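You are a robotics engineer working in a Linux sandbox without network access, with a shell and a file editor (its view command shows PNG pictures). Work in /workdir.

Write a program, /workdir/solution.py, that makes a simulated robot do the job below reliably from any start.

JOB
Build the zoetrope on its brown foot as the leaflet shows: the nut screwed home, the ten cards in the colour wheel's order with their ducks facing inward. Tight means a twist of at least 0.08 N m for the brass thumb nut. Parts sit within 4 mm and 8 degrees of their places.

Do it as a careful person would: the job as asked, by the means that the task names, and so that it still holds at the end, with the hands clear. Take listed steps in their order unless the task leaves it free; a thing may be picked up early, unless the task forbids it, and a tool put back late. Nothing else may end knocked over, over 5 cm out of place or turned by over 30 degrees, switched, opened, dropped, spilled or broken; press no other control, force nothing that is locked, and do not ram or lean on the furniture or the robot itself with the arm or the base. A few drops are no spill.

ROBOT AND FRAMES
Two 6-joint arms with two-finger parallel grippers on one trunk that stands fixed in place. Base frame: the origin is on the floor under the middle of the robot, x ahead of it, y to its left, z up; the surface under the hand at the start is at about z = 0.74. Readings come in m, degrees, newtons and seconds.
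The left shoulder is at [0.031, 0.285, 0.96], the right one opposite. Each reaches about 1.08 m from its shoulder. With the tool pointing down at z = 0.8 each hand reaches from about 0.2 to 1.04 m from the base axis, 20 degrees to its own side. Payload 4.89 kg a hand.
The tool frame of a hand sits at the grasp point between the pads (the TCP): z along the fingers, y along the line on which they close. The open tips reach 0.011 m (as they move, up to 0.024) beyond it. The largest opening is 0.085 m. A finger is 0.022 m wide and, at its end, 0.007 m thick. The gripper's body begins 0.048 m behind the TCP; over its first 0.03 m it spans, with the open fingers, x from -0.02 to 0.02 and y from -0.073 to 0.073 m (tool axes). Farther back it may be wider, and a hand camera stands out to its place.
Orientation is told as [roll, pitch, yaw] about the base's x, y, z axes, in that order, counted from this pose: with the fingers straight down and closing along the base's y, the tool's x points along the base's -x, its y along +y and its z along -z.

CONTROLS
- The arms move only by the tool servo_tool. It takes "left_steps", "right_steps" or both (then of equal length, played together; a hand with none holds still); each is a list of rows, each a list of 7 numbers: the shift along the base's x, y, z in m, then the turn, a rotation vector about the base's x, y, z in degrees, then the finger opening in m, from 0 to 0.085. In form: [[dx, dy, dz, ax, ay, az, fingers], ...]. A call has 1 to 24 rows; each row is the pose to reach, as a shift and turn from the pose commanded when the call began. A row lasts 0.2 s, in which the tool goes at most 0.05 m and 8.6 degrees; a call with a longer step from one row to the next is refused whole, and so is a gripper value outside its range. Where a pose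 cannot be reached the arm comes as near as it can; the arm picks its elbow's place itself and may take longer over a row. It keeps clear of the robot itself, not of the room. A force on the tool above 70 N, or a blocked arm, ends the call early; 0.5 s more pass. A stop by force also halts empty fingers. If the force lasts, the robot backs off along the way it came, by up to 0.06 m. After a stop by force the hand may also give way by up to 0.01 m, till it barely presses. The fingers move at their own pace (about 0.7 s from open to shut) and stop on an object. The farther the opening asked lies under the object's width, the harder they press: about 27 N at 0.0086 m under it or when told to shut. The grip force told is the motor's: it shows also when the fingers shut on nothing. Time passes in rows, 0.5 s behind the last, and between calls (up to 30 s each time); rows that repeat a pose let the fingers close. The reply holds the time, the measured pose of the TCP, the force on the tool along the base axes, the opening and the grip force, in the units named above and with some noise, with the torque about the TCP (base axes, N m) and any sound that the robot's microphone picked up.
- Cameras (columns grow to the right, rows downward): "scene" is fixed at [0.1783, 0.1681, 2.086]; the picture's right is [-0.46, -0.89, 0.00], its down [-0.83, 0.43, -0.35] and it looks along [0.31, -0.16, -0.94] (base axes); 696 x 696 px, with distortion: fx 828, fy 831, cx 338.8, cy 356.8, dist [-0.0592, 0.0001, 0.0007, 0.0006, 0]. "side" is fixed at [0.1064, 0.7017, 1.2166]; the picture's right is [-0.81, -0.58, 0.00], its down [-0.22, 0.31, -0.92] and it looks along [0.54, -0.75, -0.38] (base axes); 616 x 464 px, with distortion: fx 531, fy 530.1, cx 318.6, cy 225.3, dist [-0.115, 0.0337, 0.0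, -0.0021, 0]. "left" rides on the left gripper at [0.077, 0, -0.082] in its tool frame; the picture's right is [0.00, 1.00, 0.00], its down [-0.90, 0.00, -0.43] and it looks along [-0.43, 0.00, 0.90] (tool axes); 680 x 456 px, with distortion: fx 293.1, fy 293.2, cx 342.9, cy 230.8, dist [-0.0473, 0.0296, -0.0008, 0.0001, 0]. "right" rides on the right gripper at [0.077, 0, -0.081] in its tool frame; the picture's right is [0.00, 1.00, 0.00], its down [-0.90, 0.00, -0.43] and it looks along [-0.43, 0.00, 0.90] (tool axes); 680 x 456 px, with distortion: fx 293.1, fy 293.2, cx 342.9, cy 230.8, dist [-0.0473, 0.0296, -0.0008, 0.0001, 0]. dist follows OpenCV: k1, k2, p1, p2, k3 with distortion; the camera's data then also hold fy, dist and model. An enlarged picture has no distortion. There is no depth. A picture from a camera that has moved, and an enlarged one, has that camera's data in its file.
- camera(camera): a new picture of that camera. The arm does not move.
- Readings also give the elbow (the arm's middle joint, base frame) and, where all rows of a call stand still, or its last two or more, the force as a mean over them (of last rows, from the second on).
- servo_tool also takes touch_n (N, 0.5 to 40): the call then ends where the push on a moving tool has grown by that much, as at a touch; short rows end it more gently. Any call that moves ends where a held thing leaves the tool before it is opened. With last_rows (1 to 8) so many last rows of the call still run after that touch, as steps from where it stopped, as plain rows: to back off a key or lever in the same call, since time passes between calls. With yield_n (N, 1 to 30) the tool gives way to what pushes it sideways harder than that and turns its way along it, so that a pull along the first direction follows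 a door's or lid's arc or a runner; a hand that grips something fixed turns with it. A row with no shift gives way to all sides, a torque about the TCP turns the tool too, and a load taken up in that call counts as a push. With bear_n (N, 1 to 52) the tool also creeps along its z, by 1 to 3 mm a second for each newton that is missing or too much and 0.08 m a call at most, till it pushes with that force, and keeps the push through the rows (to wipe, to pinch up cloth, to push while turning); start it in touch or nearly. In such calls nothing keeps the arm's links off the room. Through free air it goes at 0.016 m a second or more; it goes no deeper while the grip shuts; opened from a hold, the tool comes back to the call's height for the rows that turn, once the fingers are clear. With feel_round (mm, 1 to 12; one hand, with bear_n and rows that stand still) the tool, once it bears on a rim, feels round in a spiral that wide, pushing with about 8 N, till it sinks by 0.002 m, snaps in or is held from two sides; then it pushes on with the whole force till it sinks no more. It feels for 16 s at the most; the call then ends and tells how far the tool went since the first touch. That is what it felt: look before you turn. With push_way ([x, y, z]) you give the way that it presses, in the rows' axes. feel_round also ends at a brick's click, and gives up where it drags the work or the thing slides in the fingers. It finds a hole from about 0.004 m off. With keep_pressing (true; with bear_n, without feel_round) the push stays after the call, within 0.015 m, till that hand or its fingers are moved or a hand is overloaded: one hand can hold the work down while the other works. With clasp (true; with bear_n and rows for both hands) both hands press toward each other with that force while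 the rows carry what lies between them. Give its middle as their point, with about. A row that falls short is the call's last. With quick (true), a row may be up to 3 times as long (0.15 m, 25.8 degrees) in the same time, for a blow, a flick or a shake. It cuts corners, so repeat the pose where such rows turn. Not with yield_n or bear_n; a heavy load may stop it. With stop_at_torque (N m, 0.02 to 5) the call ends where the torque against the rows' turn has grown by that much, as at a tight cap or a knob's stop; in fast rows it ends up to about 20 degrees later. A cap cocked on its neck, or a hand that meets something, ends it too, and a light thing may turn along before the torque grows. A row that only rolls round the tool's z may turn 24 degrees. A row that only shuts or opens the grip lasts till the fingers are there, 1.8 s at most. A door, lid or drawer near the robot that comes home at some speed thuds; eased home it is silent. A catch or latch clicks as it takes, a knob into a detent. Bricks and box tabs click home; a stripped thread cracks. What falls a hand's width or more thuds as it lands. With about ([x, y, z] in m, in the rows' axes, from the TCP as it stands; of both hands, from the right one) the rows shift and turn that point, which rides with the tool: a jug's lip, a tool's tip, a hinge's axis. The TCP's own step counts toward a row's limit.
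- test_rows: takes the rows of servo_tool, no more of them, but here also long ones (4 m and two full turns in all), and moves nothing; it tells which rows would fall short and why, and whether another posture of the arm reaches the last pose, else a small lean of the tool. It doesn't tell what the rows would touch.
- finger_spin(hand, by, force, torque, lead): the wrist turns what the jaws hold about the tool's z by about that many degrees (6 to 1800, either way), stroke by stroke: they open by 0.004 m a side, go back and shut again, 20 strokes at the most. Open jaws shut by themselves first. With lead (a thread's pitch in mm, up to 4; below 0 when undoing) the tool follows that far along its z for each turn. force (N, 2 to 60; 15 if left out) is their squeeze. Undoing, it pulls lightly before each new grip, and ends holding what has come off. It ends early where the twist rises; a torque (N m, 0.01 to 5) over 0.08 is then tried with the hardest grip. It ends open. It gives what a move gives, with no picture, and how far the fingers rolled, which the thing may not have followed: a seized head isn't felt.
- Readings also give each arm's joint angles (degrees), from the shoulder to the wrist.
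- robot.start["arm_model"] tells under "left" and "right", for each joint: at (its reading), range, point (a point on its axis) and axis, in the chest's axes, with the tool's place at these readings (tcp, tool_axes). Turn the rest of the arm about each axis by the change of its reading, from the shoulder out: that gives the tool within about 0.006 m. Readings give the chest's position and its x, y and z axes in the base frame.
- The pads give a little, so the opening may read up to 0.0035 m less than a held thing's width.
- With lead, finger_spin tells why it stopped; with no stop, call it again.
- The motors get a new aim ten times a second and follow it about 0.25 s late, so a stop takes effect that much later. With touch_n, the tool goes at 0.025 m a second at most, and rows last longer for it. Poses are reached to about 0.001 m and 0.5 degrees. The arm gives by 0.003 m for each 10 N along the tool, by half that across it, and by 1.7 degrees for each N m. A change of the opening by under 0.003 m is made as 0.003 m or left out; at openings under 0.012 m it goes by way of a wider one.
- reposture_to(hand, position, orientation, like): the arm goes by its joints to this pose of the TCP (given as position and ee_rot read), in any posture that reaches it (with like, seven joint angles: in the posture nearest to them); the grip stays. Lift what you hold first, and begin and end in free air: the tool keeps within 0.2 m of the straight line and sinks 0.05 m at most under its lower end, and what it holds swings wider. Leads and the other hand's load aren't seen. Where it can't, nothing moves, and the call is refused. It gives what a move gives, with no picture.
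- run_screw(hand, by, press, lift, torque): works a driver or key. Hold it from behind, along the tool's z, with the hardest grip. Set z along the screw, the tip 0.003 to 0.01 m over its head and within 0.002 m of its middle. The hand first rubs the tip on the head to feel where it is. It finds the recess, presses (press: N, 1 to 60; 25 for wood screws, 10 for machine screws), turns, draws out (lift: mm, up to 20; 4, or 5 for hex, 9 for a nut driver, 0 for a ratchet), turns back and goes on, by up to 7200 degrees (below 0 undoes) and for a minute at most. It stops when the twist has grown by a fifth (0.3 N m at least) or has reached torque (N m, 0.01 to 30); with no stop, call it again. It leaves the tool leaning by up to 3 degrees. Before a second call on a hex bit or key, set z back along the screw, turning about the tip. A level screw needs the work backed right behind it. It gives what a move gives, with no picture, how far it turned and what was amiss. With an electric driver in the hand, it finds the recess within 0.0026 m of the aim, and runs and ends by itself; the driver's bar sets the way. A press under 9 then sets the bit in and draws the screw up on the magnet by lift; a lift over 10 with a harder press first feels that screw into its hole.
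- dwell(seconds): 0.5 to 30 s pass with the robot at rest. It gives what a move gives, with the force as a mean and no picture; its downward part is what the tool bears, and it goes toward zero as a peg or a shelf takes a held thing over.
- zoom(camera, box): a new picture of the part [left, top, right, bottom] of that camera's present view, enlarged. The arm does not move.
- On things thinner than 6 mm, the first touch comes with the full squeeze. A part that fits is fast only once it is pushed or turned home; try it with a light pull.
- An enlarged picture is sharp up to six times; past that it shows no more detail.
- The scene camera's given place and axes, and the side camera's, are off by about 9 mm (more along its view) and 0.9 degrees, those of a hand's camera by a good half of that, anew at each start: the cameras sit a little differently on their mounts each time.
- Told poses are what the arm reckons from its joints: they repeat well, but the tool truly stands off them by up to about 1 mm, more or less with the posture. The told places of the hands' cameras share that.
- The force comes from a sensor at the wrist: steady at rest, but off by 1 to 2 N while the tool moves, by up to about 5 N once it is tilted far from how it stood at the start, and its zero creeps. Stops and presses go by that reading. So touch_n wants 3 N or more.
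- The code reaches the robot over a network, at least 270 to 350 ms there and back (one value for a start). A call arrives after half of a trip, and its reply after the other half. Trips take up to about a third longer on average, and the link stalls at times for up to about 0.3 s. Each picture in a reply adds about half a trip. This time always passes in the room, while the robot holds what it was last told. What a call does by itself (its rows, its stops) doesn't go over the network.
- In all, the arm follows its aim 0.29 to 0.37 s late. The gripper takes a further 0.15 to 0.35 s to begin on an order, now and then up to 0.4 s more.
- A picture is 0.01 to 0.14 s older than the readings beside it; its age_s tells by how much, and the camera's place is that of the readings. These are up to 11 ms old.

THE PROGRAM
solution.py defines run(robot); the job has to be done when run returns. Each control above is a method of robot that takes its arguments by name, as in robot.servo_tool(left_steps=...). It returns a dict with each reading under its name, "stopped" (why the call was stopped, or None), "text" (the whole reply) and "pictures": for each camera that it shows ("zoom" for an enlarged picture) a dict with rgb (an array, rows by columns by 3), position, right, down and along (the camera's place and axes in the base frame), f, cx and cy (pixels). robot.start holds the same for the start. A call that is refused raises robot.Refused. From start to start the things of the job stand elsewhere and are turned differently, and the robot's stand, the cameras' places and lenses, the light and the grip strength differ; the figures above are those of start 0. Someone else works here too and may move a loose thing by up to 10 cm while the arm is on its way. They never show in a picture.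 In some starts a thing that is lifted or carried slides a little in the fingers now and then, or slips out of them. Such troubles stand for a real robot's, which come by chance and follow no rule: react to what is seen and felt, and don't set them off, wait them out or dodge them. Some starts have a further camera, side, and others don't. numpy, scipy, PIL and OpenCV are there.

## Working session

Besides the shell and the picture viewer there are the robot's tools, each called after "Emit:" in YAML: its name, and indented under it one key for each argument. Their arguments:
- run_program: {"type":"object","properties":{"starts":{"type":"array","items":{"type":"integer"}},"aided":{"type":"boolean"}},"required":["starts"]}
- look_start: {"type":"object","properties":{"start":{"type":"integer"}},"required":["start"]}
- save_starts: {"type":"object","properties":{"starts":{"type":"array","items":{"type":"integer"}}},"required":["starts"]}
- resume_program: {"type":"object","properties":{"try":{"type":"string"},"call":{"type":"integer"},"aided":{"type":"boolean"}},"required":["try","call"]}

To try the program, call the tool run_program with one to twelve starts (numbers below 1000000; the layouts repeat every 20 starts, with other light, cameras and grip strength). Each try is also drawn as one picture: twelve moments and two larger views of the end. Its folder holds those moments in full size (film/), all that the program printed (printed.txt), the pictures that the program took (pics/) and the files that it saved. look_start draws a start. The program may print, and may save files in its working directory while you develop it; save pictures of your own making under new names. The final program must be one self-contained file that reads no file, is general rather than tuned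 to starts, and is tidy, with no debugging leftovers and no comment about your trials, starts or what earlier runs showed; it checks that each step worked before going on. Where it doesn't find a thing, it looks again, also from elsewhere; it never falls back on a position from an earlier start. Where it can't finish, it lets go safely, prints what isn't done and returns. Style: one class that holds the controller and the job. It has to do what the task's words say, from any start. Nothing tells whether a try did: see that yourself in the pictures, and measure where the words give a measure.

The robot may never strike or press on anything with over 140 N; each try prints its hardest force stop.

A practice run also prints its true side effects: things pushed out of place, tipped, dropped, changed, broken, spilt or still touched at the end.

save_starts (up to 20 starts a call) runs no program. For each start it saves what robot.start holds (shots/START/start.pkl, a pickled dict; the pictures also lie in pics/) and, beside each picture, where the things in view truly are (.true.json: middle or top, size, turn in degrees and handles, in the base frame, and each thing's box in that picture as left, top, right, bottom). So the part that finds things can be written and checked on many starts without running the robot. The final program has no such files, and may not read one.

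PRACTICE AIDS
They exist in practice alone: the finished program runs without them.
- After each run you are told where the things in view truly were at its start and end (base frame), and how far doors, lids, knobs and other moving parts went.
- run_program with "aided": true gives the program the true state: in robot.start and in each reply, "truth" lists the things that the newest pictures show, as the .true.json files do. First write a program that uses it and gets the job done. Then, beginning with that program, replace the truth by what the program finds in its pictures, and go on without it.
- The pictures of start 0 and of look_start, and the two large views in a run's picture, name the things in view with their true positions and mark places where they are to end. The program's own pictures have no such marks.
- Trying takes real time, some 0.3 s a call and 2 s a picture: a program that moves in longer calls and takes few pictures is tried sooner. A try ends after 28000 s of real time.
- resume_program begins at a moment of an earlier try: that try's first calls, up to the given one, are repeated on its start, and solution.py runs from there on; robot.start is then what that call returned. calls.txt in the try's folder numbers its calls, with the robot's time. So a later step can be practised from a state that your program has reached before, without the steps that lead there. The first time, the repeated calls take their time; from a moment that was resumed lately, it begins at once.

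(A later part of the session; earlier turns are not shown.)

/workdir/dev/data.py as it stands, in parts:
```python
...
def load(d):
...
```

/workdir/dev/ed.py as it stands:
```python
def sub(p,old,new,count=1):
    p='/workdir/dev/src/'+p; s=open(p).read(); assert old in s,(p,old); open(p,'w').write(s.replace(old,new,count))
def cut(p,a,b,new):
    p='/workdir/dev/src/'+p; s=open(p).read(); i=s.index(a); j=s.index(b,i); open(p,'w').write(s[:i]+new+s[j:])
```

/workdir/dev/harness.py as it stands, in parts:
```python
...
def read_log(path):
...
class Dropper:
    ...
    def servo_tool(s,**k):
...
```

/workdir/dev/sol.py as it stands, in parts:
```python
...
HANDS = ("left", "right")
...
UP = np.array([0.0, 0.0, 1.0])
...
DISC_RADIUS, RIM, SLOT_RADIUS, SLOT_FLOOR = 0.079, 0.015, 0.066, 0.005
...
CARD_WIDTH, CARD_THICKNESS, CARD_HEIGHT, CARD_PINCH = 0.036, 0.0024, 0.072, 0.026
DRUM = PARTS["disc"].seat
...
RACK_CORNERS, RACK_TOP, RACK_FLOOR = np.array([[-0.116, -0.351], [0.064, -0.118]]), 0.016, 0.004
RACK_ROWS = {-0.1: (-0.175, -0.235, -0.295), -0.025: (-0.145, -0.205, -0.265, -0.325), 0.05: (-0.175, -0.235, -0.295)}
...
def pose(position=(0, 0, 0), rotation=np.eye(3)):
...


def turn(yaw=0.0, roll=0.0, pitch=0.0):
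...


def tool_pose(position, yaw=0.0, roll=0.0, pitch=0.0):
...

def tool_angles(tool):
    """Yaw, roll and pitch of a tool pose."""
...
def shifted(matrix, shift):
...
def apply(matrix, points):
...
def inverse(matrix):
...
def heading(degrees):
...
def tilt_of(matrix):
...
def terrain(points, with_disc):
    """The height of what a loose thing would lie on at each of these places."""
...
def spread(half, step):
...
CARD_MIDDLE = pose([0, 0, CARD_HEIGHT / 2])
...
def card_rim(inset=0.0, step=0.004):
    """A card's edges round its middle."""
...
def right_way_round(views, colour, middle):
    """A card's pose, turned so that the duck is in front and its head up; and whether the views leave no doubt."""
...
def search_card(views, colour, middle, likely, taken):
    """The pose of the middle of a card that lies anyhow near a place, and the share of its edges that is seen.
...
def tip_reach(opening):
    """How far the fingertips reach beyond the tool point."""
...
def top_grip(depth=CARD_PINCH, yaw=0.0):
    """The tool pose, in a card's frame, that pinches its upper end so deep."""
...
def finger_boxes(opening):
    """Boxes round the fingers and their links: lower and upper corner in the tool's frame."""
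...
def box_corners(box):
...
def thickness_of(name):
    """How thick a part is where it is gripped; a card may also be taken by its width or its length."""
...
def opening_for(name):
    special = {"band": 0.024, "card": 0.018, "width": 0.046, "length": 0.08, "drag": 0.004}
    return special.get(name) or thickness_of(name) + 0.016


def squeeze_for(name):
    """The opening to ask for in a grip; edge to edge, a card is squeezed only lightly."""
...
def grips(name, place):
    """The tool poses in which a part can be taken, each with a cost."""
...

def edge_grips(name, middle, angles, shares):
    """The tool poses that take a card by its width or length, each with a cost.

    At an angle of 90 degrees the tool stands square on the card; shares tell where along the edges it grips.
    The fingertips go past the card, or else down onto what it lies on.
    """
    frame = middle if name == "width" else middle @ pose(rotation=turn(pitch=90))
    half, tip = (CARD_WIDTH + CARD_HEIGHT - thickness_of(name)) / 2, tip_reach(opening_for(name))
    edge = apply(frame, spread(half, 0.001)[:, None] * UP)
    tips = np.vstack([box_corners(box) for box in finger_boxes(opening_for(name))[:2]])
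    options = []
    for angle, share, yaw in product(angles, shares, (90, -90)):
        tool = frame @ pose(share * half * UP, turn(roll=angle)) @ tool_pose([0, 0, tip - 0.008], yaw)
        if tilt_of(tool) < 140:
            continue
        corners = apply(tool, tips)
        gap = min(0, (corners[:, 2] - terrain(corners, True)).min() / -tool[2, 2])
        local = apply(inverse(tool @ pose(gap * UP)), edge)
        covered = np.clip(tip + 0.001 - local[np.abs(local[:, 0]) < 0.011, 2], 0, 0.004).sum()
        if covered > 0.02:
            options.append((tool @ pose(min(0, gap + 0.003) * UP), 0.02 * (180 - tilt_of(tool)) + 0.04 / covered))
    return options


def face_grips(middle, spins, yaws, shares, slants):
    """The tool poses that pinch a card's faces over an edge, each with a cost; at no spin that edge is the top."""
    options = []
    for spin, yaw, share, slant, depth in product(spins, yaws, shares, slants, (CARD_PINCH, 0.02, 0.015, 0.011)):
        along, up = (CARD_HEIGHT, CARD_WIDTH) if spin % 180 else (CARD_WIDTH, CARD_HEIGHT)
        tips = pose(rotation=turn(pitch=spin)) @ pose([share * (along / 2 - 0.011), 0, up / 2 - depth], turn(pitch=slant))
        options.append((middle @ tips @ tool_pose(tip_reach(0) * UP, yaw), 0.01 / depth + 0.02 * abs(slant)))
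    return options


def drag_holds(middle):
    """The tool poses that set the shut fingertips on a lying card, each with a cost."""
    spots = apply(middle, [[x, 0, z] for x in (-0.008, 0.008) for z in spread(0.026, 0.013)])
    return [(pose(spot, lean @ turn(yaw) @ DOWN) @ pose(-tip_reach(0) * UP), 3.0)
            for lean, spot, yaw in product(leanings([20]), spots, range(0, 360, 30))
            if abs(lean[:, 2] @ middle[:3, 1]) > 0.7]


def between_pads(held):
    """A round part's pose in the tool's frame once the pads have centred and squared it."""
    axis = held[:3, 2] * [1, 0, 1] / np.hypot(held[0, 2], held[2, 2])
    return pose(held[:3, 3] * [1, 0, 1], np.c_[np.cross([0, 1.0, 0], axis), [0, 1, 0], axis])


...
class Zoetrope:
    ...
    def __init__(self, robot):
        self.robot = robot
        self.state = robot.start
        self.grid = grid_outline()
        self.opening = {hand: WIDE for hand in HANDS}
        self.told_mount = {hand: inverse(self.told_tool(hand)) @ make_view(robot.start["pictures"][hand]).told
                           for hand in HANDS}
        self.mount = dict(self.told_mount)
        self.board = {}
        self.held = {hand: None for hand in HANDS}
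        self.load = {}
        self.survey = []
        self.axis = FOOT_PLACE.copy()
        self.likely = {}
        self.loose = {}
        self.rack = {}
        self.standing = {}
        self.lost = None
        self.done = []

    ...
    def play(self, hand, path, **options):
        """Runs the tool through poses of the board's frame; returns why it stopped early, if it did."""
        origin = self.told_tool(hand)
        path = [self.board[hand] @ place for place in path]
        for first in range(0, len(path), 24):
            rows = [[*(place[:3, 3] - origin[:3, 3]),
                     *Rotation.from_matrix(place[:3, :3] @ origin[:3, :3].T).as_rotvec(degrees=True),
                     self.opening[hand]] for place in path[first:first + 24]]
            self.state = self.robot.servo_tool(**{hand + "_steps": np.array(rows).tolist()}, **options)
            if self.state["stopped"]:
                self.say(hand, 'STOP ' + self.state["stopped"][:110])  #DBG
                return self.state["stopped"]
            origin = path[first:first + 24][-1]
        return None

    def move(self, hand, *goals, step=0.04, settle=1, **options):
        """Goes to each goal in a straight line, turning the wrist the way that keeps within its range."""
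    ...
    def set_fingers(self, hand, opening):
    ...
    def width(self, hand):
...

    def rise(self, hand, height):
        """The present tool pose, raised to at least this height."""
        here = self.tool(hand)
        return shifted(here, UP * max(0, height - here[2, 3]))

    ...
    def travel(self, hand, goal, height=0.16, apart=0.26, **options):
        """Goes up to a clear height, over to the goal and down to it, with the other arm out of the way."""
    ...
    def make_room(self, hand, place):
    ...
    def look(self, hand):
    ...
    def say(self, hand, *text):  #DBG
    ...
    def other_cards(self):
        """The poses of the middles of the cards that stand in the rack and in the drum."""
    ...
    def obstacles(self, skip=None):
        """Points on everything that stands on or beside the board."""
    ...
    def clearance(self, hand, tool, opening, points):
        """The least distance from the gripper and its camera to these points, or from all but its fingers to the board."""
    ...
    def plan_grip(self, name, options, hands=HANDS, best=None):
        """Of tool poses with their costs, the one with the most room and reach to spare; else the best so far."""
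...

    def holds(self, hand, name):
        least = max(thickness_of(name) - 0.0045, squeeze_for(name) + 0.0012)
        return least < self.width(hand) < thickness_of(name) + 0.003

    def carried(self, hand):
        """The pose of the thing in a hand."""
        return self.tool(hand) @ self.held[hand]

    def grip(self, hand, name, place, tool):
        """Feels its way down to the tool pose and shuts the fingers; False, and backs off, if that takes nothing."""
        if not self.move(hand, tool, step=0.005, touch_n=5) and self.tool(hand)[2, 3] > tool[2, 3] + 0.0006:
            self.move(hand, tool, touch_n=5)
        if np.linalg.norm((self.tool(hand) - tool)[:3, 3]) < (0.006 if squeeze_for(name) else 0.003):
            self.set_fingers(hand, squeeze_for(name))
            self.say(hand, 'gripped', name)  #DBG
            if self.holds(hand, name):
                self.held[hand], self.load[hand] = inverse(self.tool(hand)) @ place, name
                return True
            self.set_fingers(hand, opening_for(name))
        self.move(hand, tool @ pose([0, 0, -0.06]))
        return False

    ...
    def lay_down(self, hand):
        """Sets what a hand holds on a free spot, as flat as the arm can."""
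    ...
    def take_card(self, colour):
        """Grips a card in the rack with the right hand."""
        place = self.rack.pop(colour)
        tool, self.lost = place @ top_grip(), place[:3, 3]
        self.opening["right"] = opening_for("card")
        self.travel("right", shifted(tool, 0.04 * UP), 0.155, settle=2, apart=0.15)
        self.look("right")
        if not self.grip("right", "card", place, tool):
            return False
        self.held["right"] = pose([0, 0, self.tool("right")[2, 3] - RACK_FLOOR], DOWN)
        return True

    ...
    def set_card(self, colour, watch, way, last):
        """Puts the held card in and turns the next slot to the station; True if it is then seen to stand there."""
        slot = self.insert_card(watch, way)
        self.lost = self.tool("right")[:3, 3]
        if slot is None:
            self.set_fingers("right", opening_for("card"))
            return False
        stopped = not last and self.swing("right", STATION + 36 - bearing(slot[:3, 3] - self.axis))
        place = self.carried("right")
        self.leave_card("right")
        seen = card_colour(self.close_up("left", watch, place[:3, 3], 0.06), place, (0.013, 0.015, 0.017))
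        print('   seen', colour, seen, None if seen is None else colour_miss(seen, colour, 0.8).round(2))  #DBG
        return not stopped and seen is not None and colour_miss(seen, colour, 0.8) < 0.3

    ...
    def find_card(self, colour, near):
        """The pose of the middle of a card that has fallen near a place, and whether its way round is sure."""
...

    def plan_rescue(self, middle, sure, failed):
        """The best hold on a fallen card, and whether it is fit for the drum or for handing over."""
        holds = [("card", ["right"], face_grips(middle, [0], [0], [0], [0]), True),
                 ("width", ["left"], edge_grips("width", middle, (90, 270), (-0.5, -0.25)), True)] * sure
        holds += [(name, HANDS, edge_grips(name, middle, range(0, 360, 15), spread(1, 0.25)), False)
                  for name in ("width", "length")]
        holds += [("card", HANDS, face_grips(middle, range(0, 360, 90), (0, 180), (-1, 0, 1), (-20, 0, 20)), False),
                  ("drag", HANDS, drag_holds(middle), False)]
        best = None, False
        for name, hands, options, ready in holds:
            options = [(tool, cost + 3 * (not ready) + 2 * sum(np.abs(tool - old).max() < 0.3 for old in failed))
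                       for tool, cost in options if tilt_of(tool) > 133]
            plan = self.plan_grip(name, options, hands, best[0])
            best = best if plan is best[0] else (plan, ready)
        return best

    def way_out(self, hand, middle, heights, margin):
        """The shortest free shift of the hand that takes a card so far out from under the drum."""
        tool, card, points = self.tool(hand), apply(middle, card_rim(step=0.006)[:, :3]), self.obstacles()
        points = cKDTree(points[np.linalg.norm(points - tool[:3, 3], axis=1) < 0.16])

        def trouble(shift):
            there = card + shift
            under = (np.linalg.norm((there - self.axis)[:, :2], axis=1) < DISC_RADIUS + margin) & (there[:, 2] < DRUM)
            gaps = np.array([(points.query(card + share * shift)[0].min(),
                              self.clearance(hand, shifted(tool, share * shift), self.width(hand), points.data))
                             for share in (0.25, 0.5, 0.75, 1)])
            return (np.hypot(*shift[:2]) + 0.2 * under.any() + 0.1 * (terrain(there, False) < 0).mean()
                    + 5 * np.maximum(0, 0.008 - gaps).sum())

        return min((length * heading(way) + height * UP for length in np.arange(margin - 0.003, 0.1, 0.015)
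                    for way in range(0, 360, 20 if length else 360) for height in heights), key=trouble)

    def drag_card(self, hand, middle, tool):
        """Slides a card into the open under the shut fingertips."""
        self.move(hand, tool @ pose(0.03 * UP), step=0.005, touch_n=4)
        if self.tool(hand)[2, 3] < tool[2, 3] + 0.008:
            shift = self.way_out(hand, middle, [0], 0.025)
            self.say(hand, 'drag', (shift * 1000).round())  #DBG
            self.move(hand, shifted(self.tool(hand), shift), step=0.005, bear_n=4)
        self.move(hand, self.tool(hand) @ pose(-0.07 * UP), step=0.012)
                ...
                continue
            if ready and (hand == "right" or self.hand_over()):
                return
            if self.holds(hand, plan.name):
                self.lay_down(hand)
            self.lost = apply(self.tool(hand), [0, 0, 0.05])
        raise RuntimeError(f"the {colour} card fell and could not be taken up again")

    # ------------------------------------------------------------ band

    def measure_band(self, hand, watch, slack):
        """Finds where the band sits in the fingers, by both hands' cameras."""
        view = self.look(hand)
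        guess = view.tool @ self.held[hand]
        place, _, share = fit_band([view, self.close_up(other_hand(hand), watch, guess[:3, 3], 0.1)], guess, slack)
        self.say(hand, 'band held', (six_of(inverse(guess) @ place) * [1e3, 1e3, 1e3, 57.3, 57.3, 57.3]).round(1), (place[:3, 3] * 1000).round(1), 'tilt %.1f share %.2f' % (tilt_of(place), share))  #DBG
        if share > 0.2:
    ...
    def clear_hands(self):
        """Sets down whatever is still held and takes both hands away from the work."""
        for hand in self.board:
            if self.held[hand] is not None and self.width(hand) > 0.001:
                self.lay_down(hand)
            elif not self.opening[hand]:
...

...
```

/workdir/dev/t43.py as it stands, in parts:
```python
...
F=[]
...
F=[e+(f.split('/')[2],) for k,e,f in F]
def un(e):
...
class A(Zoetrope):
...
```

```bash
cd /workdir/runs; cat 020_start*/dbg.txt | grep ^PINCH | sort -k2,2 -k6,6n | sed 's/-\([0-9]*\) under/\1 under/' | sort -k2,2 -k6,6n -k10,10n | cut -c7-; grep -c skip 020_start*/dbg.txt
```

```text
length share -12 lean 8 under 5.0 depth -1.0 stage 2 w 0.0721 F 6.7 f 14.4 z 16.7
length share 0 lean 8 under 5.0 depth -1.0 stage 2 w 0.0721 F 6.9 f 14.4 z 16.7
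length share 12 lean 8 under 3.5 depth -1.0 stage 2 w 0.0721 F 6.5 f 9.1 z 16.9
length share -12 lean 8 under 2.0 depth 0.3 stage 2 w 0.072 F 4.3 f 6.6 z 16.4
length share 0 lean 8 under 2.0 depth 0.3 stage 2 w 0.072 F 3.0 f 2.9 z 16.8
length share 0 lean 8 under 3.5 depth 0.3 stage 2 w 0.0721 F 4.0 f 9.0 z 17.0
length share -12 lean 8 under 5.0 depth 1.2 stage 2 w 0.0716 F 3.6 f 12.1 z 17.5
length share 0 lean 8 under 2.0 depth 1.2 stage 2 w 0.072 F 3.0 f 6.1 z 16.3
length share -12 lean 15 under 2.0 depth -1.0 stage 2 w 0.0721 F 5.0 f 4.3 z 17.3
length share -12 lean 15 under 5.0 depth -1.0 stage 2 w 0.072 F 5.6 f 12.2 z 18.3
length share -12 lean 15 under 5.0 depth -1.0 stage 2 w 0.0721 F 6.0 f 15.5 z 17.8
length share -12 lean 15 under 5.0 depth -1.0 stage 2 w 0.0721 F 6.6 f 14.7 z 17.7
length share -12 lean 15 under 5.0 depth -1.0 stage 2 w 0.0721 F 6.6 f 16.3 z 17.8
length share 0 lean 15 under 3.5 depth -1.0 stage 2 w 0.0721 F 6.2 f 9.4 z 17.8
length share -12 lean 15 under 3.5 depth 0.3 stage 2 w 0.0721 F 4.5 f 7.7 z 17.9
length share -12 lean 15 under 5.0 depth 0.3 stage 2 w 0.0716 F 3.3 f 12.7 z 18.1
length share 0 lean 15 under 3.5 depth 0.3 stage 0 w 0.0692 F -0.8 f 0.0 z 85.4
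length share -12 lean 15 under 2.0 depth 1.2 stage 0 w 0.0721 F 1.4 f 3.3 z 17.5
length share -12 lean 15 under 2.0 depth 1.2 stage 2 w 0.072 F 2.7 f 4.5 z 17.1
length share 0 lean 15 under 2.0 depth 1.2 stage 2 w 0.0721 F 1.9 f 3.1 z 17.8
length share 12 lean 15 under 3.5 depth 1.2 stage 2 w 0.072 F 2.5 f 8.2 z 17.8
length share 0 lean 22 under 5.0 depth -1.0 stage 0 w 0.0673 F -0.2 f 0.0 z 54.3
length share -12 lean 22 under 3.5 depth 0.3 stage 2 w 0.0721 F 4.6 f 7.4 z 18.9
length share 12 lean 22 under 5.0 depth 0.3 stage 0 w 0.0673 F 0.3 f 0.1 z 49.2
length share -12 lean 22 under 2.0 depth 1.2 stage 2 w 0.0721 F 1.8 f 2.0 z 18.5
length share -12 lean 30 under 2.0 depth -1.0 stage 2 w 0.0721 F 6.5 f 3.9 z 18.4
length share -12 lean 30 under 2.0 depth 0.3 stage 0 w 0.0705 F 0.0 f 0.2 z 60.5
length share -12 lean 30 under 3.5 depth 0.3 stage 2 w 0.0721 F 4.6 f 13.8 z 18.5
length share 0 lean 30 under 2.0 depth 1.2 stage 2 w 0.072 F -0.1 f 4.2 z 18.8
width share -12 lean 8 under 5.0 depth -1.0 stage 2 w 0.036 F 3.2 f 19.9 z 23.5
width share 12 lean 8 under 2.0 depth -1.0 stage 2 w 0.0359 F 2.8 f 3.5 z 24.2
width share 12 lean 8 under 5.0 depth -1.0 stage 1 w 0.0359 F 3.5 f 12.5 z 23.8
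width share 0 lean 8 under 2.0 depth 1.2 stage 0 w 0.0347 F 0.1 f 1.3 z 25.2
width share 0 lean 8 under 2.0 depth 1.2 stage 2 w 0.0353 F 0.5 f 3.2 z 25.2
width share 0 lean 8 under 2.0 depth 1.2 stage 2 w 0.0357 F 1.2 f 4.5 z 24.6
width share 12 lean 8 under 2.0 depth 1.2 stage 2 w 0.036 F 1.2 f 3.9 z 24.5
width share 12 lean 8 under 2.0 depth 1.2 stage 2 w 0.0437 F 1.4 f 0.1 z 25.2
width share 12 lean 8 under 5.0 depth 1.2 stage 0 w 0.0293 F 2.4 f 0.0 z 26.0
width share 12 lean 8 under 5.0 depth 1.2 stage 0 w 0.0325 F 5.0 f 5.6 z 25.5
width share -12 lean 15 under 2.0 depth -1.0 stage 0 w 0.0344 F -0.1 f 0.0 z 53.7
width share 0 lean 15 under 2.0 depth -1.0 stage 2 w 0.036 F 2.6 f 4.0 z 24.9
width share 0 lean 15 under 2.0 depth -1.0 stage 2 w 0.036 F 3.8 f 9.4 z 24.3
width share 0 lean 15 under 3.5 depth -1.0 stage 2 w 0.036 F 2.6 f 9.6 z 24.5
width share 12 lean 15 under 2.0 depth -1.0 stage 2 w 0.036 F 2.2 f 7.7 z 24.3
width share -12 lean 15 under 5.0 depth 0.3 stage 2 w 0.0359 F -0.5 f 13.5 z 24.2
width share -12 lean 15 under 5.0 depth 0.3 stage 2 w 0.036 F 0.4 f 22.9 z 24.7
width share 12 lean 15 under 2.0 depth 0.3 stage 2 w 0.0355 F 0.9 f 1.7 z 25.2
width share 12 lean 15 under 2.0 depth 0.3 stage 2 w 0.0359 F -0.3 f 6.6 z 24.3
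width share -12 lean 15 under 3.5 depth 1.2 stage 2 w 0.0357 F 0.2 f 6.8 z 25.6
width share -12 lean 15 under 5.0 depth 1.2 stage 0 w 0.0297 F 1.8 f 0.0 z 26.9
width share -12 lean 22 under 2.0 depth -1.0 stage 2 w 0.036 F 2.2 f 6.1 z 24.7
width share 0 lean 22 under 3.5 depth -1.0 stage 0 w 0.0325 F -0.2 f 0.0 z 67.3
width share 0 lean 22 under 3.5 depth -1.0 stage 2 w 0.036 F 4.8 f 10.4 z 25.4
width share 12 lean 22 under 2.0 depth -1.0 stage 2 w 0.036 F 4.3 f 10.2 z 25.1
width share -12 lean 22 under 3.5 depth 0.3 stage 0 w 0.0325 F -0.9 f 0.1 z 44.8
width share 12 lean 22 under 3.5 depth 0.3 stage 0 w 0.0325 F -0.5 f 0.1 z 59.8
width share 12 lean 22 under 3.5 depth 0.3 stage 2 w 0.036 F 0.1 f 9.6 z 25.3
width share 0 lean 22 under 3.5 depth 1.2 stage 0 w 0.0325 F -0.2 f 0.1 z 75.4
width share 12 lean 22 under 3.5 depth 1.2 stage 2 w 0.0353 F 0.0 f 7.2 z 26.2
width share 12 lean 22 under 3.5 depth 1.2 stage 2 w 0.0357 F 2.6 f 7.2 z 26.1
width share 12 lean 30 under 3.5 depth -1.0 stage 0 w 0.0319 F -0.9 f 0.1 z 59.7
width share 12 lean 30 under 3.5 depth -1.0 stage 2 w 0.036 F 4.3 f 10.2 z 25.3
width share -12 lean 30 under 5.0 depth 0.3 stage 2 w 0.036 F -0.5 f 15.2 z 25.1
width share 12 lean 30 under 5.0 depth 0.3 stage 2 w 0.036 F 0.0 f 14.8 z 25.2
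width share -12 lean 30 under 3.5 depth 1.2 stage 2 w 0.036 F -0.1 f 7.6 z 26.4
width share 0 lean 30 under 2.0 depth 1.2 stage 0 w 0.0343 F -0.5 f 0.1 z 27.4
width share 12 lean 30 under 2.0 depth 1.2 stage 2 w 0.036 F -0.1 f 3.5 z 25.7
020_start549/dbg.txt:10
020_start552/dbg.txt:26
020_start554/dbg.txt:5
```

```bash
cd /workdir/dev; python - <<'E'
from harness import *
import numpy as np
for s in (549,552,554):
    L=read_log(f'/workdir/runs/020_start{s}/log.pkl'); n=0
    for k,e in enumerate(L):
        t=e[2].get('text','')
        if k>45 and e[0]=='servo_tool' and any(w in t for w in ('short','reach','near as')):
            n+=1
            if n<3: print(s,k,[l for l in t.split('\n') if any(w in l for w in ('short','reach'))][:1])
    print(s,n)
E
grep -h 'gripped width\|gripped length' ../runs/016_*/dbg.txt | cut -c1-150; grep -c . ../runs/020_start549/dbg.txt; grep -h -B1 'z [4-8][0-9]\.[0-9]$' ../runs/020_start*/dbg.txt | cut -c1-200 | head -20; grep -c 'z [4-8][0-9]\.[0-9]$' ../runs/020_start*/dbg.txt
```

```text
549 52 ['left hand out of reach, approached as far as the arm can: row 6 (row 6: joint 3 at its end (1 is at the shoulder); short by 0.008 m and 8.0 degrees)']
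549 60 ['left hand out of reach, approached as far as the arm can: row 15 (row 15: joint 3 at its end (1 is at the shoulder); short by 0.011 m and 0.0 degrees)']
549 45
552 0
554 0
[167 345s] r gripped width | tcp [-58.8 -78.   86.2] [90.1 -0.2 -5.3] F [-0.1, -0.4, 0.4] w 0.036
[213 447s] l gripped width | tcp [-103.6  162.7   23.6] [-45.5  -0.3   0.1] F [-0.4, 0.2, 4.8] w 0.0347
[251 527s] l gripped width | tcp [-105.3  161.9   22.3] [-45.6   0.    0.1] F [0.0, 0.1, 1.6] w 0.036
[705 1456s] r gripped length | tcp [-10.3 -62.5  19.6] [139.6  -0.5 -30.6] F [-0.9, 0.9, 7.5] w 0.0719
[749 1550s] r gripped length | tcp [ -4.2 -70.8  22.4] [139.5   3.8 -30.8] F [1.0, 2.6, 0.7] w 0.0696
[788 1632s] r gripped length | tcp [-13.6 -64.8  22.1] [137.8   3.9 -30.5] F [1.1, 3.0, 2.0] w 0.0719
[309 640s] l gripped width | tcp [ -82.3 -123.8   40. ] [120.7   6.4  17.3] F [0.4, 2.8, 3.5] w 0.0361
[169 342s] r gripped width | tcp [-58.5 -80.5  85.3] [93.4 -0.  -9.8] F [-0.3, 0.3, -0.2] w 0.0361
[215 442s] l gripped width | tcp [-103.4  161.    24.3] [-46.1   0.2   0.2] F [-0.6, -1.5, 4.7] w 0.0339
[255 523s] l gripped width | tcp [-127.1  187.2   24.6] [-46.2   0.2  -0.3] F [0.2, -0.4, 3.9] w 0.0333
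[294 602s] l gripped width | tcp [-102.5  160.9   24.3] [-46.8   0.3  -0. ] F [0.5, 0.0, 3.6] w 0.0333
[333 681s] l gripped width | tcp [-102.6  161.3   24.7] [-46.1   0.2  -0. ] F [0.3, 0.2, 3.6] w 0.0333
[372 759s] l gripped width | tcp [-102.6  160.5   24.5] [-46.1   0.4   0.1] F [-0.6, -1.3, 3.0] w 0.0336
[411 838s] l gripped width | tcp [-102.7  161.3   24.4] [-46.    0.8  -0. ] F [-0.6, -0.3, 4.0] w 0.0336
[496 1010s] r gripped width | tcp [ -67.5 -236.9   41.3] [-9.7  0.3  0.1] F [-1.1, 0.4, 5.0] w 0.0336
[535 1089s] r gripped width | tcp [ -67.2 -237.3   41.2] [-9.8  0.5  0.1] F [-1.5, -0.1, 6.2] w 0.0336
[574 1168s] r gripped width | tcp [ -67.4 -238.4   41.3] [-9.7  0.8  0.1] F [-1.8, -0.3, 4.9] w 0.0336
[614 1248s] r gripped width | tcp [ -66.5 -237.3   41.3] [-9.7  0.  -0.1] F [-1.4, -0.4, 6.0] w 0.0336
[653 1328s] r gripped width | tcp [ -66.8 -238.9   41.3] [-9.7  0.4  0. ] F [-1.7, -1.2, 4.5] w 0.0339
[692 1407s] r gripped width | tcp [ -66.3 -238.2   41.1] [-9.7  0.9  0.1] F [-1.0, -0.5, 4.2] w 0.0336
[731 1486s] r gripped width | tcp [ -66.4 -237.2   41.5] [-9.6  0.6  0. ] F [-1.4, -0.3, 5.1] w 0.0336
[813 1658s] r gripped length | tcp [ -6.4 -90.5  38.1] [-89.6   0.3  30.3] F [-0.2, -0.2, -0.6] w 0.072
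[269 531s] r gripped width | tcp [-57.6 -79.   86. ] [91.4 -0.  -6.8] F [0.3, -0.2, 0.5] w 0.036
[314 629s] l gripped width | tcp [-136.2  195.3   24.5] [-44.8   0.3   0.2] F [-0.7, -0.1, 3.2] w 0.0331
[353 712s] l gripped width | tcp [-136.1  195.6   24.4] [-45.1   0.3   0.3] F [-0.5, -0.6, 3.7] w 0.0331
[392 789s] l gripped width | tcp [-136.   195.7   24.2] [-45.   -0.1  -0.4] F [-0.8, -0.8, 2.9] w 0.0331
[431 868s] l gripped width | tcp [-136.6  195.8   22.8] [-44.9  -0.1  -0.1] F [-0.1, -0.3, 0.2] w 0.0331
[470 946s] l gripped width | tcp [-108.6   99.6   24.3] [-45.1   0.3   0.2] F [-1.5, -0.2, 4.8] w 0.0331
[509 1024s] l gripped width | tcp [-133.9  125.5   24.6] [-44.9   0.1   0.1] F [-0.4, -0.5, 4.8] w 0.0328
[594 1197s] l gripped width | tcp [-160.2 -209.5   26.6] [ -7.8   2.2 -17.3] F [-0.4, 0.6, 2.6] w 0.034
[634 1285s] l gripped width | tcp [-160.8 -209.4   26.6] [ -7.5   2.2 -17.3] F [-0.7, 1.1, 3.5] w 0.034
[674 1369s] l gripped width | tcp [-160.8 -209.6   26.8] [ -8.1   2.3 -17.1] F [-0.2, 0.9, 2.3] w 0.034
[714 1453s] l gripped width | tcp [-161.1 -209.9   26.7] [ -7.9   2.3 -17. ] F [-0.4, 0.9, 2.1] w 0.034
[754 1538s] l gripped width | tcp [-160.7 -209.5   26.3] [ -7.9   2.3 -17. ] F [-0.3, 0.2, 3.0] w 0.034
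[794 1623s] l gripped width | tcp [-163.3 -211.3   25.9] [ -6.5   2.3 -17.1] F [-1.2, 0.6, 4.6] w 0.0337
[834 1708s] l gripped width | tcp [-130.9 -213.7   36.2] [ -7.3   2.1 -17.4] F [0.1, 0.3, 2.6] w 0.0337
50
PINCH width share 12 lean 15 under 2.0 depth 0.3 stage 2 w 0.0355 F 0.9 f 1.7 z 25.2
PINCH length share 0 lean 22 under 5.0 depth -1.0 stage 0 w 0.0673 F -0.2 f 0.0 z 54.3
PINCH width share -12 lean -15 under 5.0 depth 0.3 stage 2 w 0.0359 F -0.5 f 13.5 z 24.2
PINCH length share -12 lean 30 under 2.0 depth 0.3 stage 0 w 0.0705 F 0.0 f 0.2 z 60.5
--
PINCH length share -12 lean 8 under 5.0 depth 1.2 stage 2 w 0.0716 F 3.6 f 12.1 z 17.5
PINCH width share 0 lean 22 under 3.5 depth 1.2 stage 0 w 0.0325 F -0.2 f 0.1 z 75.4
PINCH length share 12 lean 22 under 5.0 depth 0.3 stage 0 w 0.0673 F 0.3 f 0.1 z 49.2
PINCH width share 0 lean 22 under 3.5 depth -1.0 stage 0 w 0.0325 F -0.2 f 0.0 z 67.3
PINCH length share 0 lean -30 under 2.0 depth 1.2 stage 2 w 0.072 F -0.1 f 4.2 z 18.8
PINCH width share -12 lean 22 under 3.5 depth 0.3 stage 0 w 0.0325 F -0.9 f 0.1 z 44.8
--
PINCH length share -12 lean -8 under 2.0 depth 0.3 stage 2 w 0.072 F 4.3 f 6.6 z 16.4
PINCH width share 12 lean 30 under 3.5 depth -1.0 stage 0 w 0.0319 F -0.9 f 0.1 z 59.7
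PINCH length share 0 lean 15 under 3.5 depth 0.3 stage 0 w 0.0692 F -0.8 f 0.0 z 85.4
--
PINCH length share 0 lean -8 under 2.0 depth 0.3 stage 2 w 0.072 F 3.0 f 2.9 z 16.8
PINCH width share 12 lean 22 under 3.5 depth 0.3 stage 0 w 0.0325 F -0.5 f 0.1 z 59.8
PINCH length share -12 lean 15 under 5.0 depth 0.3 stage 2 w 0.0716 F 3.3 f 12.7 z 18.1
PINCH width share -12 lean 15 under 2.0 depth -1.0 stage 0 w 0.0344 F -0.1 f 0.0 z 53.7
../runs/020_start549/dbg.txt:10
../runs/020_start552/dbg.txt:0
../runs/020_start554/dbg.txt:0
```

```bash
cd /workdir/dev; cp -r src src_018; python - <<'E'
from ed import *
# gripper
sub('b_robot.py','"width": 0.046, "length": 0.08, "drag": 0.004}','"width": 0.046, "length": 0.08}')
cut('b_robot.py','def edge_grips(','def face_grips(','''def edge_grips(name, middle, angles, shares):
    """The tool poses that take a card by its width or length, each with a cost.

    At an angle of 90 degrees the tool stands square on the card; shares tell where along the edges it grips.
    The fingertips go past the card; where what it lies on is in their way, the tool leans so that their corners bite.
    """
    frame = middle if name == "width" else middle @ pose(rotation=turn(pitch=90))
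    half, tip = (CARD_WIDTH + CARD_HEIGHT - thickness_of(name)) / 2, tip_reach(opening_for(name))
    edge = apply(frame, spread(half, 0.001)[:, None] * UP)
    tips = np.vstack([box_corners(box) for box in finger_boxes(opening_for(name))[:2]])
    options = []
    for angle, share, yaw in product(angles, shares, (90, -90)):
        tool = frame @ pose(share * half * UP, turn(roll=angle)) @ tool_pose([0, 0, tip - 0.008], yaw)
        if tilt_of(tool) < 140:
            continue
        corners = apply(tool, tips)
        gap = min(0, (corners[:, 2] - terrain(corners, True)).min() / -tool[2, 2])
        local = apply(inverse(tool @ pose(gap * UP)), edge)
        depths = np.where(np.abs(local[:, 0]) < 0.011, tip - local[:, 2], -1)
        deep = (depths > 0.004).sum() > 7
        if deep or angle % 90 and depths.max() > -0.0005 and 3 < depths.argmax() < len(edge) - 4:
            options.append((tool @ pose(min(0, gap + 0.0012) * UP), 0.02 * (180 - tilt_of(tool)) + 0.5 * (not deep)))
    return options


''')
cut('b_robot.py','def drag_holds(','def between_pads(','')
sub('b_robot.py','''            self.state = self.robot.servo_tool(**{hand + "_steps": np.array(rows).tolist()}, **options)
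''','''            carriers = [carrier for carrier in HANDS if self.loaded(carrier)]
            self.state = self.robot.servo_tool(**{hand + "_steps": np.array(rows).tolist()}, **options)
            if carriers:
                self.last_held = self.carried(carriers[0])[:3, 3]
''')
sub('b_robot.py','self.lost = None','self.last_held = None')
sub('b_robot.py','''    def rise(self, hand, height):''','''    def holds(self, hand, name):
        """Whether the fingers press on something as thick as this."""
        least = thickness_of(name) - 0.001 if squeeze_for(name) else max(thickness_of(name) - 0.0045, 0.0012)
        return least < self.width(hand) < thickness_of(name) + 0.003 and self.state[hand + "_finger_force"] > 2.5

    def loaded(self, hand):
        """Whether a hand still holds what it took."""
        return self.held[hand] is not None and self.holds(hand, self.load[hand])

    def carried(self, hand):
        """The pose of the thing in a hand."""
        return self.tool(hand) @ self.held[hand]

    def rise(self, hand, height):''')
cut('c_job.py','    def holds(self, hand, name):','    def grip(self, hand, name','')
sub('c_job.py','''        self.lost = self.tool("right")[:3, 3]
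        if slot is None:''','''        if slot is None:''')
sub('c_job.py','tool, self.lost = place @ top_grip(), place[:3, 3]','tool, self.last_held = place @ top_grip(), place[:3, 3]')
cut('c_job.py','    def plan_rescue(','    # ------------------------------------------------------------ band','''    def plan_rescue(self, middle, sure, failed):
        """The best hold on a fallen card, and whether it is fit for the drum or for handing over."""
        holds = [("card", ["right"], face_grips(middle, [0], [0], [0], [0]), True),
                 ("width", ["left"], edge_grips("width", middle, (90, 105, 120, 240, 255, 270), (-0.5, -0.25, 0)), True)]
        holds = holds * sure + [(name, HANDS, edge_grips(name, middle, range(0, 360, 15), spread(1, 0.2)), False)
                                for name in ("width", "length")]
        holds.append(("card", HANDS, face_grips(middle, range(0, 360, 90), (0, 180), (-1, 0, 1), (-20, 0, 20)), False))
        best = None, False
        for name, hands, options, ready in holds:
            options = [(tool, cost + 3 * (not ready) + 2 * sum(np.abs(tool - old).max() < 0.2 for old in failed))
                       for tool, cost in options if tilt_of(tool) > 133]
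            plan = self.plan_grip(name, options, hands, best[0])
            best = best if plan is best[0] else (plan, ready)
        return best

    def way_out(self, hand):
        """The shortest free shift of the hand that lifts its card and takes it out from under the drum."""
        tool, points = self.tool(hand), self.obstacles()
        card = apply(self.carried(hand) @ CARD_MIDDLE, card_rim(step=0.006)[:, :3])
        points = cKDTree(points[np.linalg.norm(points - tool[:3, 3], axis=1) < 0.16])

        def trouble(shift):
            there = card + shift
            under = (np.linalg.norm((there - self.axis)[:, :2], axis=1) < DISC_RADIUS + 0.003) & (there[:, 2] < DRUM)
            gaps = np.array([(points.query(card + share * shift)[0].min(),
                              self.clearance(hand, shifted(tool, share * shift), self.width(hand), points.data))
                             for share in (0.25, 0.5, 0.75, 1)])
            return (np.hypot(*shift[:2]) + 0.2 * under.any() + 0.1 * (terrain(there, False) < 0).mean()
                    + 5 * np.maximum(0, 0.008 - gaps).sum())

        return min((length * heading(way) + height * UP for length in np.arange(0, 0.1, 0.015)
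                    for way in range(0, 360, 20 if length else 360) for height in (0.022, 0.008)), key=trouble)

    def hand_over(self):
        """Passes the card that the left hand holds by its width to the right hand; True if that then holds it."""
        held = self.held["left"]
        lean = 45 + np.degrees(np.arcsin(held[2, 2])) / 2
        card = pose([-0.07, 0.15, 0.13], turn(-25, lean) @ turn(0 if held[2, 1] < 0 else 180))
        self.make_room("right", pose(self.axis))
        if not self.loaded("left") or self.travel("left", card @ inverse(held), 0.2, settle=2, apart=0):
            return False
        card = self.carried("left")
        self.opening["right"] = 0.026
        self.travel("right", card @ top_grip(-0.03), 0.24, apart=0)
        if not self.loaded("left") or not self.grip("right", "card", card, card @ top_grip()):
            return False
        self.held["right"] = inverse(top_grip())
        self.set_fingers("left", 0.056)
        self.move("left", self.tool("left") @ pose([0, 0, -0.07]), step=0.02)
        return self.loaded("right")

    def recover_card(self, colour):
        """Gets a fallen card back into the right hand, by way of a free spot and the left hand if need be."""
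        failed = []
        for _ in range(10):
            middle, sure = self.find_card(colour, self.last_held)
            plan, ready = self.plan_rescue(middle, sure, failed)
            if plan is None:
                break
            hand, self.last_held = plan.hand, middle[:3, 3]
            self.opening[hand] = opening_for(plan.name)
            self.travel(hand, plan.tool @ pose([0, 0, -0.07]), 0.17, settle=2)
            self.look(hand)
            if self.grip(hand, plan.name, middle @ inverse(CARD_MIDDLE), plan.tool):
                shift = self.way_out(hand)
                self.say(hand, 'lift', (shift * 1000).round())  #DBG
                self.move(hand, shifted(self.tool(hand), shift), step=0.005, touch_n=5)
            if not self.loaded(hand):
                failed.append(plan.tool)
            elif ready and (hand == "right" or self.hand_over()):
                return
            elif self.loaded(hand):
                self.lay_down(hand)
        raise RuntimeError(f"the {colour} card fell and could not be taken up again")

''')
sub('c_job.py','if self.held[hand] is not None and self.width(hand) > 0.001:','if self.loaded(hand):')
E
./build.sh; grep -n 'self.lost\|drag' sol.py; cat t43.py t45.py
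```

```text
from data import *
import copy
F=[]
for f in sorted(glob.glob('../runs/01[6-9]*/found.pkl')+glob.glob('../runs/02*/found.pkl')):
    with open(f,'rb') as h:
        last=None
        while True:
            try: e=pickle.load(h)
            except EOFError: break
            key=(e[0],tuple(e[3]['p'].round(2)),e[2][0].f>700)
            if key not in [k for k,_,n in F if n==f]: F.append((key,e,f))
F=[e+(f.split('/')[2],) for k,e,f in F]
def un(e):
    V=[]
    for v in e[2]:
        v=copy.copy(v); v.rgb=v.rgb.astype(np.float32); v.hidden=v.hidden.astype(np.float32); V.append(v)
    return V
class A(Zoetrope):
    def __init__(s,e):
        s.rack,s.standing,s.axis,s.board,s.mount=e[4:9]; s.loose={}; s.done=['bead','disc']; s.failed=[]
if __name__=='__main__':
    for i,e in enumerate(F): print(i,e[-1][-3:],e[0],(e[3]['p']*1e3).round().astype(int),e[3]['yaw'],e[3]['tilt'],int(e[2][0].f),end=' | ' if i%2==0 else '\n')
from t43 import *
import time,io,contextlib
R=pickle.load(open('RF.pkl','rb'))
for i in (1,3,5,7,9,11,13,14,16,19,23,25,29,31,37):
    e=F[i]; z=A(e); P=R[i][0]; t=time.time()
    with contextlib.redirect_stdout(io.StringIO()): p,ready=z.plan_rescue(P,True,[])
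    z.tool=lambda h:p.tool; z.width=lambda h:thickness_of(p.name) if p.name!='drag' else .004; t1=time.time(); sh=z.way_out(p.hand,P,*(([0],.025) if p.name=='drag' else ((.022,.008),.003)))
    print(i,(P[:3,3]*1e3).round(),e[3]['tilt'],p.name,p.hand,ready,(p.tool[:3,3]*1e3).round(),tool_angles(p.tool).round(),'cost %.1f room %.1f'%(p.cost,p.room*1e3),(sh*1e3).round(),'%.1fs %.1fs'%(t1-t,time.time()-t1))
```

```bash
cd /workdir/dev; cat data.py | head -30; cat t44.py; cat > t45.py <<'E'
from t43 import *
import time,io,contextlib
from multiprocessing import Pool
def one(i):
    e=F[i]; z=A(e); V=un(e); t=time.time()
    slots = [pose([x, y, RACK_FLOOR], turn(90)) @ CARD_MIDDLE for x, ys in RACK_ROWS.items() for y in ys]
    with contextlib.redirect_stdout(io.StringIO()):
        P,share=search_card(V,e[0],e[3]['p'],slots,z.other_cards()); P,sure=right_way_round(V,e[0],P)
    return P,share,sure
if __name__=='__main__':
    with Pool(6) as p: R=p.map(one,range(len(F)))
    pickle.dump(R,open('RF.pkl','wb'))
E
nproc; time python t45.py
```

```text
import pickle,glob,sys
from sol import *
from harness import Rec
np.set_printoptions(precision=4,suppress=True,linewidth=170)
def save(n,im): cv2.imwrite(n,np.clip(np.nan_to_num(im),0,255).astype(np.uint8)[...,::-1])
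def tile(ims,cols,name='m.jpg'):
    h=max(i.shape[0] for i in ims); w=max(i.shape[1] for i in ims); M=np.zeros(((len(ims)+cols-1)//cols*h,cols*w,3),np.float32)
    for k,i in enumerate(ims): M[k//cols*h:k//cols*h+i.shape[0],k%cols*w:k%cols*w+i.shape[1]]=i if i.ndim==3 else i[...,None]
    save('/workdir/dev/'+name,M)
def small(im,s): return cv2.resize(np.nan_to_num(im),None,fx=s,fy=s,interpolation=cv2.INTER_AREA if s<1 else cv2.INTER_CUBIC)
def load(d):
    L=pickle.load(open(d+'/log.pkl','rb')); out,sv=pickle.load(open(d+'/views.pkl','rb')); V=[]
    for tag,h,k,P,T,truth in out:
        v=make_view(Rec.unpack(L[k][2])['pictures']['zoom']); v.pose=P; v.tool=T; v.tag=tag; v.hand=h
        C=np.array(truth['zoetrope foot']['centre'])+[0.06,0,0]; C[2]=0.756
        v.truth={n:{**t,'p':np.array(t['centre'])-C} for n,t in truth.items() if 'centre' in t}
        w=[e[2][h+'_grip_width'] for e in L[:k] if h+'_grip_width' in e[2]][-1]
        v.hidden=np.zeros(v.rgb.shape[:2],np.float32)
        for box in finger_boxes(w):
            cv2.fillConvexPoly(v.hidden,cv2.convexHull(np.clip(project(v,apply(v.tool,box_corners(box))),-9999,9999).astype(np.int32)),1.0)
        v.white=V[-1].white if 'zoom' in tag else white_of(v)
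        V.append(v)
    return V
RUNS=sorted(glob.glob('/workdir/runs/010_*'))
def draw(v,outline,P,col=(255,0,0),im=None):
    im=v.rgb.copy() if im is None else im
    for u in project(v,apply(P,outline[:,:3])):
        if np.abs(u).max()<2000: cv2.circle(im,(int(round(u[0])),int(round(u[1]))),1,col,-1)
    return im
from t43 import *
import time,io,contextlib
from multiprocessing import Pool
SL=[pose([x,y,RACK_FLOOR],turn(90))@CARD_MIDDLE for x,ys in RACK_ROWS.items() for y in ys]
def one(i):
    e=F[i]; t0=time.time(); o=io.StringIO()
    taken=[p@CARD_MIDDLE for p in e[4].values()]+[pose(e[6]+DRUM*UP,turn(w))@SLOT@inverse(PIVOT)@CARD_MIDDLE for w in e[5]]
    with contextlib.redirect_stdout(o): P,s=search_card(un(e),e[0],e[1],SL,taken); P,sure=right_way_round(un(e),e[0],P)
    return P,s,o.getvalue().strip()[10:],time.time()-t0
if __name__=='__main__':
    idx=[int(a) for a in sys.argv[1:]] or range(len(F)); R=dict(zip(idx,Pool(2).map(one,idx)))
    for i,(P,s,txt,dt) in R.items():
        e=F[i]; t=e[3]; err=np.linalg.norm(P[:3,3]-t['p'])*1000; tl=tilt_of(P); yaw=wrap(bearing(P[:3,0])-t["yaw"]+180)
        print(i,e[0],'err %.1f tilt %.0f/%d yaw %.0f sh %.2f'%(err,tl,t["tilt"],yaw,s),txt,end=" | " if i%2==0 else "\n")
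    print(dt); pickle.dump(R,open('RF.pkl','wb'))
2
real	2m44.898s
user	5m23.629s
sys	0m1.661s
```

```bash
cd /workdir/dev; cat > t47.py <<'E'
from t43 import *
import time,io,contextlib
R=pickle.load(open('RF.pkl','rb')); seen=set()
for i,e in enumerate(F):
    P,share,sure=R[i]; key=(e[-1],e[0],tuple((e[3]['p']*50).round()))
    if key in seen or np.linalg.norm(P[:3,3]-e[3]['p'])>0.005: continue
    seen.add(key); z=A(e); t=time.time()
    with contextlib.redirect_stdout(io.StringIO()): p,ready=z.plan_rescue(P,True,[])
    if p is None: print(i,(P[:3,3]*1e3).round(),e[3]['tilt'],'NONE'); continue
    z.tool=lambda h:p.tool; z.width=lambda h:thickness_of(p.name); z.carried=lambda h:P@inverse(CARD_MIDDLE); t1=time.time(); sh=z.way_out(p.hand)
    print(i,(P[:3,3]*1e3).round(),e[3]['tilt'],p.name,p.hand,ready,(p.tool[:3,3]*1e3).round(),tool_angles(p.tool).round(),'cost %.1f room %.1f'%(p.cost,p.room*1e3),(sh*1e3).round(),'%.1fs'%(t1-t))
E
python t47.py 2>&1 | sed 's/  */ /g'
```

```text
0 [-58. -81. 34.] 10 card right True [-58. -75. 68.] [ 0. -11. -0.] cost 9.8 room 0.0 [-15. -26. 22.] 1.0s
2 [-117. 175. 2.] 90 width left True [-133. 192. 23.] [-46. 0. -15.] cost 0.3 room 28.0 [ 0. 0. 22.] 0.1s
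4 [ -59. -115. 17.] 66 width left True [-59. -92. 24.] [-90. -0. -24.] cost 10.5 room 0.0 [ 0. 0. 22.] 0.8s
6 [-14. -59. 3.] 90 length right False [ -2. -69. 14.] [-41. 0. -14.] cost 13.4 room 0.0 [ 42. -15. 22.] 0.3s
11 [-15. -75. 7.] 98 length right False [-10. -77. 22.] [139. 9. -30.] cost 10.0 room 1.2 [42. 15. 22.] 0.5s
12 [-103. -235. 40.] 3 card right True [-105. -235. 74.] [90. -4. -0.] cost -0.1 room 25.7 [ 0. 0. 22.] 0.2s
14 [ -90. -115. 17.] 109 width left True [ -83. -119. 41.] [-63. -10. -4.] cost 4.1 room 2.1 [-45. 0. 22.] 0.5s
18 [-59. -80. 33.] 5 card right True [-59. -77. 83.] [-0. -4. -0.] cost 3.6 room 2.4 [-15. -26. 22.] 0.5s
20 [-115. 174. 3.] 90 width left True [-132. 191. 23.] [-46. 0. -15.] cost 0.3 room 27.9 [ 0. 0. 22.] 0.1s
22 [ -67. -237. 18.] 90 width right False [ -59. -239. 40.] [-10. 1. -15.] cost 3.2 room 11.7 [ 0. 0. 22.] 0.3s
24 [ -7. -87. 18.] 90 card right False [ 27. -87. 44.] [ 1. 1. 20.] cost 3.9 room 11.9 [ 0. 0. 22.] 0.8s
26 [-121. 177. 5.] 90 width left True [-121. 177. 21.] [-35. -0. 0.] cost -0.5 room 30.8 [ 0. 0. 22.] 0.2s
28 [ -25. -144. 40.] 2 card right True [ -24. -144. 74.] [90. 2. -0.] cost 0.2 room 27.3 [ 0. 0. 22.] 0.2s
30 [-58. -81. 34.] 8 width right False [-57. -97. 24.] [ 90. 0. -21.] cost 4.8 room 7.2 [ -3. -15. 22.] 1.0s
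32 [-124. 183. 3.] 90 width left True [-120. 179. 23.] [-45. 0. 15.] cost 0.4 room 27.9 [ 0. 0. 22.] 0.2s
34 [-122. 113. 2.] 90 width left True [-117. 109. 24.] [-45. -1. 15.] cost 1.4 room 9.3 [ 0. 0. 22.] 0.2s
36 [-137. -212. 11.] 107 width right False [-145. -211. 23.] [-7. 2. -2.] cost 2.5 room 12.6 [ 8. 13. 22.] 0.2s
38 [ -61. -116. 18.] 65 width left True [-61. -93. 24.] [-90. 1. -25.] cost 10.6 room 0.0 [ 0. 0. 22.] 0.9s
40 [ -60. -115. 17.] 65 width left True [-60. -93. 24.] [-90. -0. -24.] cost 10.6 room 0.0 [ 0. 0. 22.] 0.8s
42 [ -95. -130. 18.] 90 length right False [ -98. -132. 31.] [33. 1. 16.] cost 5.6 room 4.9 [14. -5. 22.] 0.7s
44 [-116. -85. 18.] 90 card right False [-150. -83. 39.] [ 1. -5. -20.] cost 4.1 room 10.8 [0. 0. 8.] 1.0s
46 [-127. 182. 3.] 90 width left True [-122. 179. 24.] [-29. 1. 15.] cost 0.3 room 27.7 [ 0. 0. 22.] 0.2s
48 [-115. 192. 3.] 90 width left True [-117. 187. 24.] [-107. 1. 15.] cost 0.5 room 28.0 [ 0. 0. 22.] 0.2s
50 [ -60. -115. 17.] 66 width left True [-60. -92. 24.] [-90. -0. -24.] cost 10.6 room 0.0 [ 0. 0. 22.] 0.8s
52 [ -52. -154. 18.] 90 length right False [ -63. -154. 30.] [ 0. -0. 12.] cost 5.4 room 4.9 [ 0. 0. 22.] 0.6s
56 [ -74. -169. 18.] 90 length right False [ -75. -169. 31.] [ 0. 1. 12.] cost 5.3 room 5.2 [ 0. 0. 22.] 0.6s
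58 [ -70. -184. 18.] 90 length right False [ -56. -185. 30.] [ -0. 0. -14.] cost 3.4 room 11.6 [ 0. 0. 22.] 0.6s
60 [ -93. -134. 18.] 90 length right False [ -96. -136. 32.] [35. 2. 16.] cost 4.9 room 7.4 [-3. 15. 22.] 0.8s
62 [ -61. -175. 18.] 90 width left True [ -85. -171. 40.] [ -9. -1. -15.] cost 1.4 room 18.0 [-14. -5. 22.] 0.1s
```

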